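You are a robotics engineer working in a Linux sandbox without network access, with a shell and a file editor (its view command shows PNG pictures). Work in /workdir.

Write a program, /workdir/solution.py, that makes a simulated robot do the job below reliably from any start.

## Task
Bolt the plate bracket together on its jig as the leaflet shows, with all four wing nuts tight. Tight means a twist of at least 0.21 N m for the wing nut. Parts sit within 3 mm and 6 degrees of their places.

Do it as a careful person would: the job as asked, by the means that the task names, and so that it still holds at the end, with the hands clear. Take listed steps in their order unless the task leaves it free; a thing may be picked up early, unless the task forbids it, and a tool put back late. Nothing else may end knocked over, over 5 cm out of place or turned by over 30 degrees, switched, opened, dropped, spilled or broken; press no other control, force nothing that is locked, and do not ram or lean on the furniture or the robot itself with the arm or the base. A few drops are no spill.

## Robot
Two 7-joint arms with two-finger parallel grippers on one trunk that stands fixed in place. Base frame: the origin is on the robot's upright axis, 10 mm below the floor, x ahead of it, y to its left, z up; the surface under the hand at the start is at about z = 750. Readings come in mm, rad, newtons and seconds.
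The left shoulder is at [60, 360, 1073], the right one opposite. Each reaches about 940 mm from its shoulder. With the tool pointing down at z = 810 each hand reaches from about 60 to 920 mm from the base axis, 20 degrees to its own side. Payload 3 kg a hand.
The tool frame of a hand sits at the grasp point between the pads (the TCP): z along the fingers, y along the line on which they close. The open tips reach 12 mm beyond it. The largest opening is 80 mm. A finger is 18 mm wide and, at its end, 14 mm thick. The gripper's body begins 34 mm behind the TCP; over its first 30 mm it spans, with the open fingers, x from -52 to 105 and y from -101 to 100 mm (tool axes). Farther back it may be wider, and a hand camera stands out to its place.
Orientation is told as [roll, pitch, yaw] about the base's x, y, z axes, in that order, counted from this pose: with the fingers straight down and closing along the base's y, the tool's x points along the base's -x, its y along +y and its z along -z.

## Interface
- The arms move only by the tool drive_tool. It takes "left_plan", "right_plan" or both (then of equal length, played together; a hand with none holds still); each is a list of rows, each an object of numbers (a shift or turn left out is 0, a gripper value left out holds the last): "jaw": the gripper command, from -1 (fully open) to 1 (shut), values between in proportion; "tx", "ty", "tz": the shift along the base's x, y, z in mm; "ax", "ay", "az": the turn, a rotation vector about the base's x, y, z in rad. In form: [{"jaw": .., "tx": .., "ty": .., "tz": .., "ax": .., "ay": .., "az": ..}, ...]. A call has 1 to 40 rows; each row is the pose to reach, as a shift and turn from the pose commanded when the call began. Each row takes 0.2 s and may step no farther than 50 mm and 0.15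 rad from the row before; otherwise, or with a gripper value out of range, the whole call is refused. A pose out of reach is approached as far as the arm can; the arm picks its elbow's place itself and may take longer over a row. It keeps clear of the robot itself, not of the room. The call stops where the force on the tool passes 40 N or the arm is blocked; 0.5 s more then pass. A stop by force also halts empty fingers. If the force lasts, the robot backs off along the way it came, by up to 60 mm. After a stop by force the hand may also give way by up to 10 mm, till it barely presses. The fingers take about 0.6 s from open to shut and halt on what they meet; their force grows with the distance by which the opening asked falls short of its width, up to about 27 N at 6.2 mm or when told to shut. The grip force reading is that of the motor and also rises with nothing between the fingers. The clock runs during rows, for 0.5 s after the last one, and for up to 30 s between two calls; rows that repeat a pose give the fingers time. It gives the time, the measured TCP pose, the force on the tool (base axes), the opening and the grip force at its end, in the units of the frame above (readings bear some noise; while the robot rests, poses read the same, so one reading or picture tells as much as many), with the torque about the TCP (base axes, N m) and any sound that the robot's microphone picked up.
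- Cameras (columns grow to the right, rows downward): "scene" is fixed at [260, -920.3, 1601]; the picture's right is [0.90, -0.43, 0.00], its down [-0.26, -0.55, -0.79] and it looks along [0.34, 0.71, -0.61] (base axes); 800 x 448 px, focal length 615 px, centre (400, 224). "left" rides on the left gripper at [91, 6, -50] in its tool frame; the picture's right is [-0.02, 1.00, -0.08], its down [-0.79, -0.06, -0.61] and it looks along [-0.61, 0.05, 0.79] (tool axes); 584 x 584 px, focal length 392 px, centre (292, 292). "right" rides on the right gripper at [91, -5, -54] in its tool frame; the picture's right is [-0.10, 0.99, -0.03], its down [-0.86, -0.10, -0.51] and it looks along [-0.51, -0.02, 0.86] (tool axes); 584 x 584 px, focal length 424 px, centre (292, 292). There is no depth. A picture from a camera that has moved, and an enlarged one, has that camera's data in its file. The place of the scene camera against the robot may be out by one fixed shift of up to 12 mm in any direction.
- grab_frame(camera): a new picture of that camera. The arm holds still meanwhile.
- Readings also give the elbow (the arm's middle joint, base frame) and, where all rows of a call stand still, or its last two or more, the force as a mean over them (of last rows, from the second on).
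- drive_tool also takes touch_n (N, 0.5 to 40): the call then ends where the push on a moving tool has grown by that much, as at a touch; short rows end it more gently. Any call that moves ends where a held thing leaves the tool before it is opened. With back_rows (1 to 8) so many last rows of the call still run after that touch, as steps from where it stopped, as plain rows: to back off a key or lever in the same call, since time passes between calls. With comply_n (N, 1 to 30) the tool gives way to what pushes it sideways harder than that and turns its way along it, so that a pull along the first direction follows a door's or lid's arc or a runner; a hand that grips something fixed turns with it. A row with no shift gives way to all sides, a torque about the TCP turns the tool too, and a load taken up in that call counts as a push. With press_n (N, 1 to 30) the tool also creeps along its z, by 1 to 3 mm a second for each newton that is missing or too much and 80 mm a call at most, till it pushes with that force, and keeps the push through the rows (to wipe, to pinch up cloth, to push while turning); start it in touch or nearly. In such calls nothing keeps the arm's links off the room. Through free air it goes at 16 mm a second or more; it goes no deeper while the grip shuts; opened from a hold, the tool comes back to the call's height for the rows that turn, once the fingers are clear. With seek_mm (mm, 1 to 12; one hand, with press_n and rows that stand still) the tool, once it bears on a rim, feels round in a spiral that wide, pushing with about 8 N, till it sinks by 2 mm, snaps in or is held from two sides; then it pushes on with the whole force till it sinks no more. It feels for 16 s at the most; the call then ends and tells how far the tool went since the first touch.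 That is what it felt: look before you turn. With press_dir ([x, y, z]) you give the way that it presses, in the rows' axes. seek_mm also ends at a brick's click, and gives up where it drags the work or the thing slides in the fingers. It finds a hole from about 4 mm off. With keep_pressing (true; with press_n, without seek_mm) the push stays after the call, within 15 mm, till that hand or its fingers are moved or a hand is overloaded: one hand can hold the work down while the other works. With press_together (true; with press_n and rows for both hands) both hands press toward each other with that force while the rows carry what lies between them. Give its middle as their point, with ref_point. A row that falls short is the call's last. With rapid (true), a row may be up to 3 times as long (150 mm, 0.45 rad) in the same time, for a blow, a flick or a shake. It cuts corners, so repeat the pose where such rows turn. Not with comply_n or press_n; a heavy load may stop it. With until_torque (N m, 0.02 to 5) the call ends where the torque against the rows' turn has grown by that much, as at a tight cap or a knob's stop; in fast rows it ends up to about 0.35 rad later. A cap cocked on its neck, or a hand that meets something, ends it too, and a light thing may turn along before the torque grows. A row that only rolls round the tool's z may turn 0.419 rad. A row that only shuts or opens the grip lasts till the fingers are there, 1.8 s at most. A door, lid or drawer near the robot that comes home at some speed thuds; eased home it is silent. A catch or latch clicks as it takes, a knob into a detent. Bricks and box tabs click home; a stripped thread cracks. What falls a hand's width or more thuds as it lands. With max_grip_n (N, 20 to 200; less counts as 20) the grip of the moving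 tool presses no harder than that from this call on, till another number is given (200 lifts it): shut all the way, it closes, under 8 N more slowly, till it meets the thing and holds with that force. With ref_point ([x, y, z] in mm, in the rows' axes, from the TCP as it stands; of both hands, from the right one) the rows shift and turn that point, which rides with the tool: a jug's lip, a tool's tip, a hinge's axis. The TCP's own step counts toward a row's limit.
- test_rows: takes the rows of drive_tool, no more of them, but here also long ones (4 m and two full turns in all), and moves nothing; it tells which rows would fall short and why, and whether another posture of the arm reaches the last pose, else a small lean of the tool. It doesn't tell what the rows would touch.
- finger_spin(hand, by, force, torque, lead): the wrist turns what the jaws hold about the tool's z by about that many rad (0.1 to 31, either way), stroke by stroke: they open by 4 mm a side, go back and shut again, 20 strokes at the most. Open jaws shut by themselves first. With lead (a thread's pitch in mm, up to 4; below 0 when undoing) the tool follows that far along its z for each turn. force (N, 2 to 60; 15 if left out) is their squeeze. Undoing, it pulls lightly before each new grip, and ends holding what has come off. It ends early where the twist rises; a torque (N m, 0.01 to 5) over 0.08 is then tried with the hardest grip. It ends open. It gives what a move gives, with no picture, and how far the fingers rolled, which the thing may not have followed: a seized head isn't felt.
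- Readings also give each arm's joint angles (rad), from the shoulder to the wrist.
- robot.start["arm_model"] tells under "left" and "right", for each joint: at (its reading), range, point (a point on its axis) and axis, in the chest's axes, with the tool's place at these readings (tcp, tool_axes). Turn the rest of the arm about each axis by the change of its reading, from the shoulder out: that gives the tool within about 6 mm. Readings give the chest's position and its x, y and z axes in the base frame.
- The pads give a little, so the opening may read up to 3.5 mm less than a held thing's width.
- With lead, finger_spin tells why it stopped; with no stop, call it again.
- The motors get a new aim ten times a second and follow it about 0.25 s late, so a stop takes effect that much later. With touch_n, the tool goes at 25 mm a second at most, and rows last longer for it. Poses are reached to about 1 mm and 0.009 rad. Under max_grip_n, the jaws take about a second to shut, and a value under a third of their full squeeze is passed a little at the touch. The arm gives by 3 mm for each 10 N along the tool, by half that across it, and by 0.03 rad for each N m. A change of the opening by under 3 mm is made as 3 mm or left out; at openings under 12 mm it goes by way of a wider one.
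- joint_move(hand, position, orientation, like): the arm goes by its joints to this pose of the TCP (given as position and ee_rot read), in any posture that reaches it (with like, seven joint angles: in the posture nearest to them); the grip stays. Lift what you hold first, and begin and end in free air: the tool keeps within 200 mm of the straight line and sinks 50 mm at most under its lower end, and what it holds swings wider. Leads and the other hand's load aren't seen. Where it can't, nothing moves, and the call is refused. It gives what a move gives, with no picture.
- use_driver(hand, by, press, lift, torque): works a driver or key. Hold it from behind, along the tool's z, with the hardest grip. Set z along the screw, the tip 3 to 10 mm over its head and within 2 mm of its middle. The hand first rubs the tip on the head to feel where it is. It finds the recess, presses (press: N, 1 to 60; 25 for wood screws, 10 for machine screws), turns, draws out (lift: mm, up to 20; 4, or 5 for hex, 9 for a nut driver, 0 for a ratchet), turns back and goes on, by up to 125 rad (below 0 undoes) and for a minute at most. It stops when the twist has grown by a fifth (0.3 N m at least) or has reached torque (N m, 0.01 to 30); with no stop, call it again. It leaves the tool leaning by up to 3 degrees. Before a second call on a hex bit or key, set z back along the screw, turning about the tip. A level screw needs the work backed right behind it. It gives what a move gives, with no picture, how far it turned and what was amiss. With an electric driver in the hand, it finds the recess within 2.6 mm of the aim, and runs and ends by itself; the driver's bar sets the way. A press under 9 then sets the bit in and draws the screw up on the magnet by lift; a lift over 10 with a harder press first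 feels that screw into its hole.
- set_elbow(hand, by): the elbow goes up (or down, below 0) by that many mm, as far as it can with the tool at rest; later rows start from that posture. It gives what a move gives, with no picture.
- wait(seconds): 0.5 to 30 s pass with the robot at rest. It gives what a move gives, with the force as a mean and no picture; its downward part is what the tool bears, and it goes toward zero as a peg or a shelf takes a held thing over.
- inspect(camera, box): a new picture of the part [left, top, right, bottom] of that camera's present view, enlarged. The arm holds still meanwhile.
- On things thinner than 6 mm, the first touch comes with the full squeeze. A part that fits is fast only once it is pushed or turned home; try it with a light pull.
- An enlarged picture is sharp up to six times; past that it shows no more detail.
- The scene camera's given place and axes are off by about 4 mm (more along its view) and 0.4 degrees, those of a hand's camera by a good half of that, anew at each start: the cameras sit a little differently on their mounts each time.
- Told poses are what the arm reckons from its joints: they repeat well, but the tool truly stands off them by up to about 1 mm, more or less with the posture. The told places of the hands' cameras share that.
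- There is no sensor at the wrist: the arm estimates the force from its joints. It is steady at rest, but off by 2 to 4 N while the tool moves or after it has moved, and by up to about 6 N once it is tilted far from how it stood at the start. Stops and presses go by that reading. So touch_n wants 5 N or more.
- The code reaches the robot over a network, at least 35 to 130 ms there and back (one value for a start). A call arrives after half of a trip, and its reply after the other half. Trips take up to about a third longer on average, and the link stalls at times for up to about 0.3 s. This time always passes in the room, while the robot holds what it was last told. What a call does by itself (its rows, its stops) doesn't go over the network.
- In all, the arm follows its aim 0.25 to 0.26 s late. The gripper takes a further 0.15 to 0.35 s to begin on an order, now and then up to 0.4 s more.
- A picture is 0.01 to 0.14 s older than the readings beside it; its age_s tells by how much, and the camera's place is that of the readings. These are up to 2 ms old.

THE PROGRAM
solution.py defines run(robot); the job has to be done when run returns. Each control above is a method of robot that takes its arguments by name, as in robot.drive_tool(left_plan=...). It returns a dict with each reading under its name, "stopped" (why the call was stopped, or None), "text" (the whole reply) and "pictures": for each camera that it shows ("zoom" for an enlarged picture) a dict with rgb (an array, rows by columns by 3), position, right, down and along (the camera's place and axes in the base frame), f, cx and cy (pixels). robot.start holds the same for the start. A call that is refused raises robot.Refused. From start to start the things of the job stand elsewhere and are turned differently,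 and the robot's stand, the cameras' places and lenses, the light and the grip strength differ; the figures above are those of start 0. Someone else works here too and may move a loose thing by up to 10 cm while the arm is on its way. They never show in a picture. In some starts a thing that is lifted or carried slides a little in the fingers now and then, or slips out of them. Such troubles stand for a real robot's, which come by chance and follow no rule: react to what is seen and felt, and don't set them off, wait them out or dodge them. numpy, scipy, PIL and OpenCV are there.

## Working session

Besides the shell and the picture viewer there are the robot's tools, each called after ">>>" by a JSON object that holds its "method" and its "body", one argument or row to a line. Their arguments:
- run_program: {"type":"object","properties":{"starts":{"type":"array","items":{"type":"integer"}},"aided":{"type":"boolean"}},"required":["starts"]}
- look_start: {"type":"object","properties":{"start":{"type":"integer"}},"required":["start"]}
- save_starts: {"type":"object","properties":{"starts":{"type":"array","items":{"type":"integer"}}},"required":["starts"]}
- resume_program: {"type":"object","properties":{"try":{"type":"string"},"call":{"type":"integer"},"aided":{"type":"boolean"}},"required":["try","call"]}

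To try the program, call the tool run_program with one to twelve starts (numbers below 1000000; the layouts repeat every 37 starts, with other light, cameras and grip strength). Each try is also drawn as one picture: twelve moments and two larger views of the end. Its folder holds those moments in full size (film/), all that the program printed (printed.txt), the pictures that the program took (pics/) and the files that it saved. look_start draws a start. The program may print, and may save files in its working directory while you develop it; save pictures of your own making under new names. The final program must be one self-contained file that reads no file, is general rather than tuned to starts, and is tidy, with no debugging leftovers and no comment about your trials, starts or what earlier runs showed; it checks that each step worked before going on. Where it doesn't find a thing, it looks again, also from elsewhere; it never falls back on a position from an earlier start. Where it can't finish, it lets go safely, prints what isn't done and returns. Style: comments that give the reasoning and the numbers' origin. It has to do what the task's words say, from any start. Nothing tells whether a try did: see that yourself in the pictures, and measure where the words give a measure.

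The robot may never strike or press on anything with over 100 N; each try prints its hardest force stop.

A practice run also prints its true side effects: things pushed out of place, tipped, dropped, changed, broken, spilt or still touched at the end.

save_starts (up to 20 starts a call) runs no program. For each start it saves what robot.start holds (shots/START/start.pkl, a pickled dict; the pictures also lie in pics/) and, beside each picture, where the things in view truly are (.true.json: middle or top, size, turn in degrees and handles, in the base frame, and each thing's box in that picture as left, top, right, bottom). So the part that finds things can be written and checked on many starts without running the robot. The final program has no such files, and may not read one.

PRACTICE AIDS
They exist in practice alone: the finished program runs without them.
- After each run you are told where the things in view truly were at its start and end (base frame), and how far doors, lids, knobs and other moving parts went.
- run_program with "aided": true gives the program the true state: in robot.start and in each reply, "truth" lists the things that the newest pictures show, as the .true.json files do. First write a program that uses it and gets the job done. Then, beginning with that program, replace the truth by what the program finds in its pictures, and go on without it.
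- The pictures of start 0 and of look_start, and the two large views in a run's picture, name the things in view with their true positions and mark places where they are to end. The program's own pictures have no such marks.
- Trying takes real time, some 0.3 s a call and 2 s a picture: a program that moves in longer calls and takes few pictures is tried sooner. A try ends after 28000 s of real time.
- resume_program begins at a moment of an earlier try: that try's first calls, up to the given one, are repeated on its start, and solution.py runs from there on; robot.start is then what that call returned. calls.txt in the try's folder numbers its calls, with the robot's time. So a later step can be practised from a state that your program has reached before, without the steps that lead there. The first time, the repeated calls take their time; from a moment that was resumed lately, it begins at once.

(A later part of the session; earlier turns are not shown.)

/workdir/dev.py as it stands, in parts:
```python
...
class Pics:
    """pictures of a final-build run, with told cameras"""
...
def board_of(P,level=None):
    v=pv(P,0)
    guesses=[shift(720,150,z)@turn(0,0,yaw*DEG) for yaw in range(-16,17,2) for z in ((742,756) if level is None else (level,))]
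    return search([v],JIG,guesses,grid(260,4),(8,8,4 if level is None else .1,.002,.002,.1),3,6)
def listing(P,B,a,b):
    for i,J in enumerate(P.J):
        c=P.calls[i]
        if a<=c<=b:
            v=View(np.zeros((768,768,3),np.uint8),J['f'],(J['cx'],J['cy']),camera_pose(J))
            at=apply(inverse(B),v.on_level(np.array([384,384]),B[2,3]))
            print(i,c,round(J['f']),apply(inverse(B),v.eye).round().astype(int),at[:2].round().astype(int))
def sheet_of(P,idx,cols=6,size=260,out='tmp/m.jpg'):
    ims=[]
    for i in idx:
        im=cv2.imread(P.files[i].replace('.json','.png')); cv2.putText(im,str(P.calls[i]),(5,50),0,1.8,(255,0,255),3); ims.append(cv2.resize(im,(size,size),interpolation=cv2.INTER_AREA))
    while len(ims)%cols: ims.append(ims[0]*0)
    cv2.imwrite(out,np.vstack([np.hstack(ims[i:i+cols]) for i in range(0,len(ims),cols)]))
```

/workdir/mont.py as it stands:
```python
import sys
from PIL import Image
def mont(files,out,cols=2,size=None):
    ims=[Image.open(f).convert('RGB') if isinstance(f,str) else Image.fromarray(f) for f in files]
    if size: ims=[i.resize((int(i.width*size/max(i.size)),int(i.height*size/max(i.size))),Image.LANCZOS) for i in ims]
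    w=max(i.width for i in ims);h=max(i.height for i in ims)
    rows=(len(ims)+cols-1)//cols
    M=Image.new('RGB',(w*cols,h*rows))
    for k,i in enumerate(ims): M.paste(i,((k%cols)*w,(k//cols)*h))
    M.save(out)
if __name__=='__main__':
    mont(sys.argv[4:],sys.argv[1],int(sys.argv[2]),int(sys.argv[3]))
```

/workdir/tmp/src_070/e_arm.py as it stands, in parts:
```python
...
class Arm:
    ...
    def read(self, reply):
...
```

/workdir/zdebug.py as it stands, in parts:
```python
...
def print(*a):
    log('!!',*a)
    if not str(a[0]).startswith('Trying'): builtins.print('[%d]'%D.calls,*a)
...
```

```bash
cd /workdir && cat dev.py | head -120; ls -d tries/070* 2>/dev/null || ls -d */070* 
```

```text
from scipy.spatial import cKDTree
import glob,pickle,sys,json,time
exec(''.join(open(f).read() for f in sorted(glob.glob('/workdir/src/[a-y]_*.py'))))
from mont import mont
np.set_printoptions(suppress=True,linewidth=200,precision=3)
def draw(v,items,im=None):
    im=v.rgb.copy() if im is None else im
    for sh,pose in items:
        P,s,o=v.edge_offsets(sh,pose,0.3)
        for p,k in zip(v.project(P),o):
            cv2.circle(im,(int((p[0]-.5)*16),int((p[1]-.5)*16)),20,(0,255,0) if abs(k)<max(.22,.9*v.pixel_size(pose[:3,3])) else (255,0,0),-1,cv2.LINE_AA,4)
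    return im
def plan_view(v,c,half,s=15,grid=5,frame=np.eye(4)):
    g=(np.arange(2*half*s)+.5)/s-half
    X,Y=np.meshgrid(g,-g)
    im=sample(v.rgb,v.project(apply(shift(c)@frame,np.stack([X,Y,0*X],-1))))
    ov=im.copy()
    if grid:
      for k in range(-(half//grid)*grid,half+1,grid):
        i=int((k+half)*s);cv2.line(ov,(i,0),(i,9999),(255,0,0));cv2.line(ov,(0,i),(9999,i),(255,0,0))
      im=cv2.addWeighted(im,.7,ov,.3,0)
      for k in range(-(half//grid)*grid,half+1,grid):
        i=int((k+half)*s);cv2.putText(im,str(k),(i,10),0,.35,(255,255,0));cv2.putText(im,str(-k),(0,i),0,.35,(255,255,0))
    return im
def fitdims(views,make,x,pose,doubt,its=4,reach=0.5):
    x=np.array(x,float)
    pose,s=fit(views,make(x),pose,doubt,2.0)
    for it in range(its):
        sh=make(x);pose,s=fit(views,sh,pose,doubt,0.8)
        A=[];B=[]
        alts=[make(x+0.002*e) for e in np.eye(len(x))]
        for v in views:
            P,S,O=edge_equations(v,sh,pose,reach)
            Pl=apply(inverse(pose),P)
            cols=[np.sum(((al.points[cKDTree(al.points).query(Pl)[1]]-Pl)@pose[:3,:3].T).clip(-.004,.004)*S,1)/0.002 for al in alts]
            A.append(np.c_[S,np.cross(P-pose[:3,3],S),np.array(cols).T]);B.append(O)
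        A=np.vstack(A);B=np.concatenate(B)
        d=np.linalg.solve(A.T@A+np.diag(1/np.r_[doubt,np.ones(len(x))]**2),A.T@B)
        x+=d[6:];pose=shift(d[:3])@about(pose[:3,3],turn(d[3:6]))@pose
    return x,pose,s
def mkview(t):
    return View(*t[:4],[(FINGER,p) for p in t[4]])
def load(n,run='010'):
    B,VS=pickle.load(open(f'runs/{run}_start{n}/V.pkl','rb'));return B,{k:mkview(t) for k,t in VS.items()}
import os
KINDS={k.name:k for k in SHEETS+SMALL_PARTS}
class Run:
    def __init__(s,name):
        s.dir=glob.glob(f'/workdir/runs/{name}')[0];s.S,s.P=pickle.load(open(s.dir+'/states.pkl','rb'))
        s.files=sorted(glob.glob(s.dir+'/pics/*zoom*.png')+glob.glob(s.dir+'/pics/*zoom*.jpg'),key=lambda f:int(os.path.basename(f).split('_')[0]));s.calls=sorted(s.P)
    def view(s,c):
        f,ce,p,fi,_=s.P[c]
        return mkview((cv2.imread(s.files[s.calls.index(c)])[...,::-1].copy(),f,ce,p,fi))
    def bench(s,c):
        st=s.S[max(k for k in s.S if k<=c) if c>=min(s.S) else min(s.S)];b=Bench(st['board'],st['leaflet'])
        for key in ('loose','fitted'):
            for n,pose,su,sg in st[key]:
                p=Part(KINDS[n],pose,su);p.staged=sg[0] if isinstance(sg,tuple) else sg;getattr(b,key).append(p)
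        s.B=b;return b
    def bd(s,p):
        q=inverse(s.B.board)@p
        return '%s t%.1f y%.1f'%(q[:3,3].round(1),tilt(q)/DEG,heading(q[:,2] if tilt(q)>1 else q[:,0])/DEG)
def arms(n=0):
    class R: start=pickle.load(open(f'/workdir/shots/{n}/start.pkl','rb'))
    A=[Arm(R,'left'),Arm(R,'right')]
    for a in A: a.stations=dict.fromkeys(STATIONS)
    return A
class Pics:
    """pictures of a final-build run, with told cameras"""
    def __init__(s,name):
        s.files=sorted(glob.glob(f'/workdir/runs/{name}/pics/*zoom.json'),key=lambda f:int(os.path.basename(f).split('_')[0]))
        s.J=[json.load(open(f)) for f in s.files]
        s.calls=[int(l.split()[0]) for l in open(f'/workdir/runs/{name}/calls.txt') if 'inspect' in l]
def pv(P,i):
    J=P.J[i]; return View(cv2.imread(P.files[i].replace('.json','.png'))[...,::-1].copy(),J['f'],(J['cx'],J['cy']),camera_pose(J))
def board_of(P,level=None):
    v=pv(P,0)
    guesses=[shift(720,150,z)@turn(0,0,yaw*DEG) for yaw in range(-16,17,2) for z in ((742,756) if level is None else (level,))]
    return search([v],JIG,guesses,grid(260,4),(8,8,4 if level is None else .1,.002,.002,.1),3,6)
def listing(P,B,a,b):
    for i,J in enumerate(P.J):
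        c=P.calls[i]
        if a<=c<=b:
            v=View(np.zeros((768,768,3),np.uint8),J['f'],(J['cx'],J['cy']),camera_pose(J))
            at=apply(inverse(B),v.on_level(np.array([384,384]),B[2,3]))
            print(i,c,round(J['f']),apply(inverse(B),v.eye).round().astype(int),at[:2].round().astype(int))
def sheet_of(P,idx,cols=6,size=260,out='tmp/m.jpg'):
    ims=[]
    for i in idx:
        im=cv2.imread(P.files[i].replace('.json','.png')); cv2.putText(im,str(P.calls[i]),(5,50),0,1.8,(255,0,255),3); ims.append(cv2.resize(im,(size,size),interpolation=cv2.INTER_AREA))
    while len(ims)%cols: ims.append(ims[0]*0)
    cv2.imwrite(out,np.vstack([np.hstack(ims[i:i+cols]) for i in range(0,len(ims),cols)]))
runs/070_start518
runs/070_start557
runs/070_start595
runs/070_start637
runs/070_start676
runs/070_start716
runs/070_start757
runs/070_start799
runs/070_start843
runs/070_start881
runs/070_start924
runs/070_start932
```

View /workdir/tmp/m.jpg

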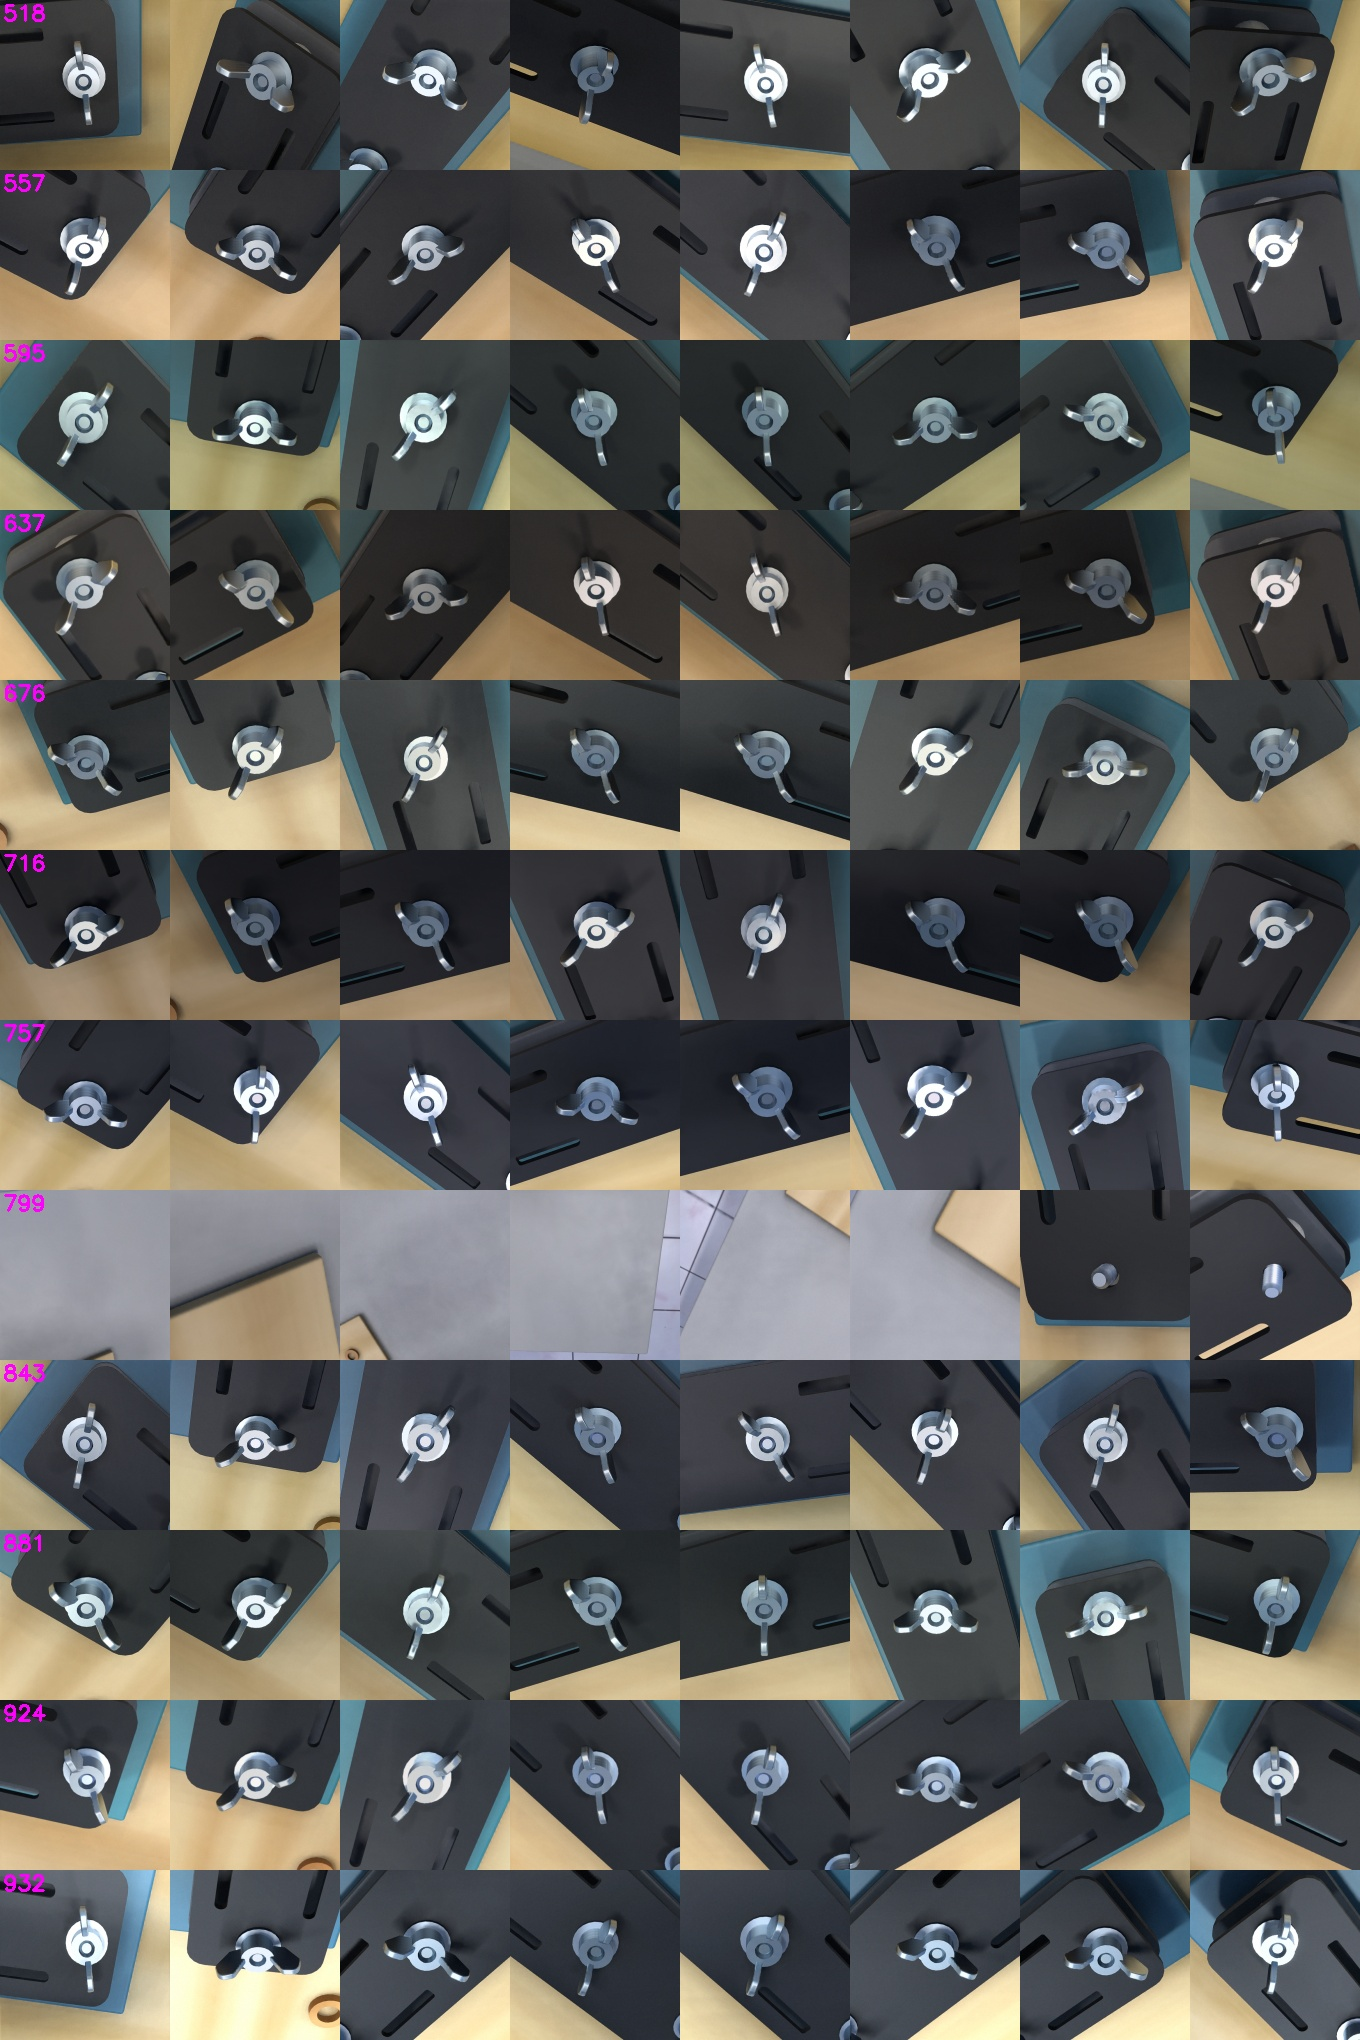

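```bash
cd /workdir && cat runs/070_start799/printed.txt; ls runs/070_start799; wc -l runs/070_start799/calls.txt; wc -l src/*
```

```text
Trying again: the left arm was stopped on its way: stopped in row 15 (left hand): the held thing left the tool; the commanded pose is now the measured one.
Trying again: no bolt is where one was seen.
Trying again: the right arm was stopped on its way: stopped in row 5 (right hand): the held thing left the tool; the commanded pose is now the measured one.
Trying again: the right arm was stopped on its way: stopped in row 9 (right hand): the held thing left the tool; the commanded pose is now the measured one.
Trying again: the left arm was stopped on its way: stopped in row 12 (left hand): the held thing left the tool; the commanded pose is now the measured one.
Trying again: the fingers didn't take the washer as planned.
Trying again: no washer was found that can be taken.
Trying again: no washer was found that can be taken.
Trying again: no washer was found that can be taken.
Trying again: no washer was found that can be taken.
Trying again: no washer was found that can be taken.
Not finished: no washer was found that can be taken. Parts still to fit: {'washer': 1, 'wing nut': 4}. Wing nuts tight: 0 of 4.
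calls.txt
film
film.png
pics
printed.txt
solution.py
1278 runs/070_start799/calls.txt
    96 src/a_base.py
    89 src/b_shape.py
   163 src/c_kit.py
   298 src/d_view.py
   204 src/e_arm.py
   238 src/f_bench.py
   310 src/g_plan.py
   301 src/h_look.py
   291 src/i_job.py
   258 src/j_run.py
  2248 total
```

```bash
cd /workdir && cat > tmp/d1.py <<'E'
exec(open('/workdir/dev.py').read())
P=Pics('070_start799'); B,_=board_of(P,741)
print(B)
listing(P,B,500,900)
E
python3 tmp/d1.py | awk 'NR<=4 || 1' | head -220 | column -c 200; sed -n 520,640p runs/070_start799/calls.txt | cut -c1-150 | grep -v inspect | head -80
```

```text
520 1073.7 s drive_tool
521 1077.6 s drive_tool
523 1082.5 s drive_tool
525 1086.2 s drive_tool
527 1087.6 s drive_tool
528 1089.2 s drive_tool
529 1090.7 s drive_tool
530 1091.9 s drive_tool
531 1093.3 s drive_tool
532 1094.6 s drive_tool
533 1095.6 s drive_tool
534 1098.5 s drive_tool
536 1102.4 s drive_tool
539 1108.3 s drive_tool
541 1112.4 s drive_tool
543 1119.0 s drive_tool
545 1120.5 s drive_tool
546 1122.1 s drive_tool
547 1123.6 s drive_tool
548 1124.8 s drive_tool
549 1126.2 s drive_tool
550 1128.6 s drive_tool
551 1129.5 s drive_tool
552 1134.3 s drive_tool
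554 1138.2 s drive_tool
557 1144.7 s drive_tool
558 1149.9 s drive_tool
560 1154.7 s drive_tool
562 1158.2 s drive_tool
564 1159.7 s drive_tool
565 1161.2 s drive_tool
566 1163.0 s drive_tool
567 1164.1 s drive_tool
568 1165.7 s drive_tool
569 1168.5 s drive_tool
570 1169.5 s drive_tool
571 1172.5 s drive_tool
573 1175.0 s drive_tool
576 1180.1 s drive_tool
578 1184.2 s drive_tool
580 1189.4 s drive_tool
582 1190.4 s drive_tool
583 1192.0 s drive_tool
584 1193.5 s drive_tool
585 1195.1 s drive_tool
586 1196.6 s drive_tool
587 1199.8 s drive_tool
589 1202.1 s drive_tool
591 1206.2 s drive_tool
593 1209.2 s drive_tool
596 1212.9 s drive_tool
598 1215.5 s drive_tool
600 1218.0 s drive_tool
602 1220.6 s drive_tool
604 1223.1 s drive_tool
606 1226.3 s drive_tool
609 1233.5 s drive_tool
611 1237.2 s drive_tool
613 1240.8 s drive_tool
615 1244.3 s drive_tool
617 1248.4 s drive_tool
619 1253.0 s drive_tool
621 1256.4 s drive_tool
622 1259.7 s drive_tool
624 1263.4 s drive_tool
625 1266.9 s drive_tool
627 1270.7 s drive_tool
628 1276.2 s drive_tool
632 1284.0 s drive_tool
633 1286.6 s drive_tool
635 1289.3 s drive_tool
636 1292.3 s drive_tool
638 1295.5 s drive_tool
639 1298.4 s drive_toolbash: column: command not found
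```

```bash
cd /workdir && cat > tmp/d1.py <<'E'
exec(open('/workdir/dev.py').read())
P=Pics('070_start799'); B,_=board_of(P,741)
print(B); pickle.dump(B,open('tmp/B799.pkl','wb'))
listing(P,B,500,660)
idx=[i for i,c in enumerate(P.calls) if 553<=c<=640][:36]
sheet_of(P,idx)
E
python3 tmp/d1.py | paste - - 
```

```text
[[  0.993   0.118   0.001 788.898]	 [ -0.118   0.993  -0.     61.998]
 [ -0.001   0.      1.    740.987]	 [  0.      0.      0.      1.   ]]
193 500 1798 [ -76 -133  130] [ 48 -50]	194 503 1762 [ -50 -148  169] [ -89 -182]
195 505 2307 [-157  -50  169] [ -67 -184]	196 507 2307 [-121  -84  135] [ -72 -182]
197 514 1223 [-89  -5 135] [133 -49]	198 519 1834 [-89  -6 135] [ 67 -38]
199 522 1775 [-113 -255  164] [ -71 -285]	200 524 2064 [-106 -372  164] [ -90 -272]
201 526 2303 [ -42 -355  138] [ -97 -280]	202 535 553 [ -56 -200  315] [-79  87]
203 537 992 [  82 -236  318] [ -68 -239]	204 538 2629 [  82 -236  318] [-106 -258]
205 540 2064 [  -2 -373  164] [-100 -350]	206 542 2064 [-113 -427  165] [ -90 -329]
207 544 2322 [-128 -276  139] [ -72 -351]	208 553 551 [ -55 -200  316] [-81  89]
209 555 917 [-369 -139  280] [-174  -23]	210 556 2580 [-369 -139  279] [-114 -114]
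211 559 1776 [-162 -152  159] [-125 -118]	212 561 2072 [-131  -40  160] [-119 -138]
213 563 2307 [-74 -61 143] [-127 -140]	214 572 555 [-147   40  353] [86 52]
215 574 854 [-238   43  284] [-45 124]	216 575 2173 [-238   43  284] [35  6]
217 577 2092 [-110   26  209] [19  3]	218 579 2092 [  1  89 209] [-23 -38]
219 581 1881 [-109   14  144] [37  4]	220 588 555 [-147   40  353] [86 53]
221 590 2072 [-109   26  208] [19  2]	222 592 2092 [  1  89 209] [-22 -38]
223 594 861 [ 77 116 323] [-49  25]	224 595 2307 [ 77 116 323] [-111   15]
225 597 960 [ 10 -22 342] [ -61 -110]	226 599 826 [103 187 329] [107  32]
227 601 940 [ 74   7 340] [  82 -104]	228 603 874 [-66 111 323] [-195   25]
229 605 858 [ -73 -128  323] [-222  -90]	230 607 820 [ 66 283 323] [-40 170]
231 608 2307 [ 66 283 323] [-102  275]	232 610 936 [-236 -178  284] [ -22 -176]
233 612 921 [-101  214  279] [123 257]	234 614 858 [-130 -227  251] [  74 -172]
235 616 848 [-254  103  323] [-207  252]	236 618 796 [-351  -96  279] [-151 -199]
237 620 914 [-85 237 323] [-64 391]	238 623 808 [-127 -262  317] [   1 -348]
239 626 906 [-17 225 295] [ 75 385]	240 629 820 [ 104 -475  323] [  53 -372]
241 630 2580 [ 104 -475  323] [ 165 -309]	242 631 2557 [ 104 -475  323] [  71 -327]
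243 634 936 [-224  235  323] [-210  389]	244 637 808 [-278 -267  318] [-145 -347]
245 640 990 [-62 376 323] [-69 531]	246 643 834 [-102 -390  318] [   4 -502]
247 644 2034 [-102 -390  318] [ -42 -404]	248 647 917 [-24 583 316] [115 465]
249 650 837 [  84 -617  323] [  50 -507]	250 653 986 [-196  375  323] [-222  528]
251 656 832 [-248 -390  317] [-140 -502]	252 659 1776 [ -1  52 212] [-4 12]
```

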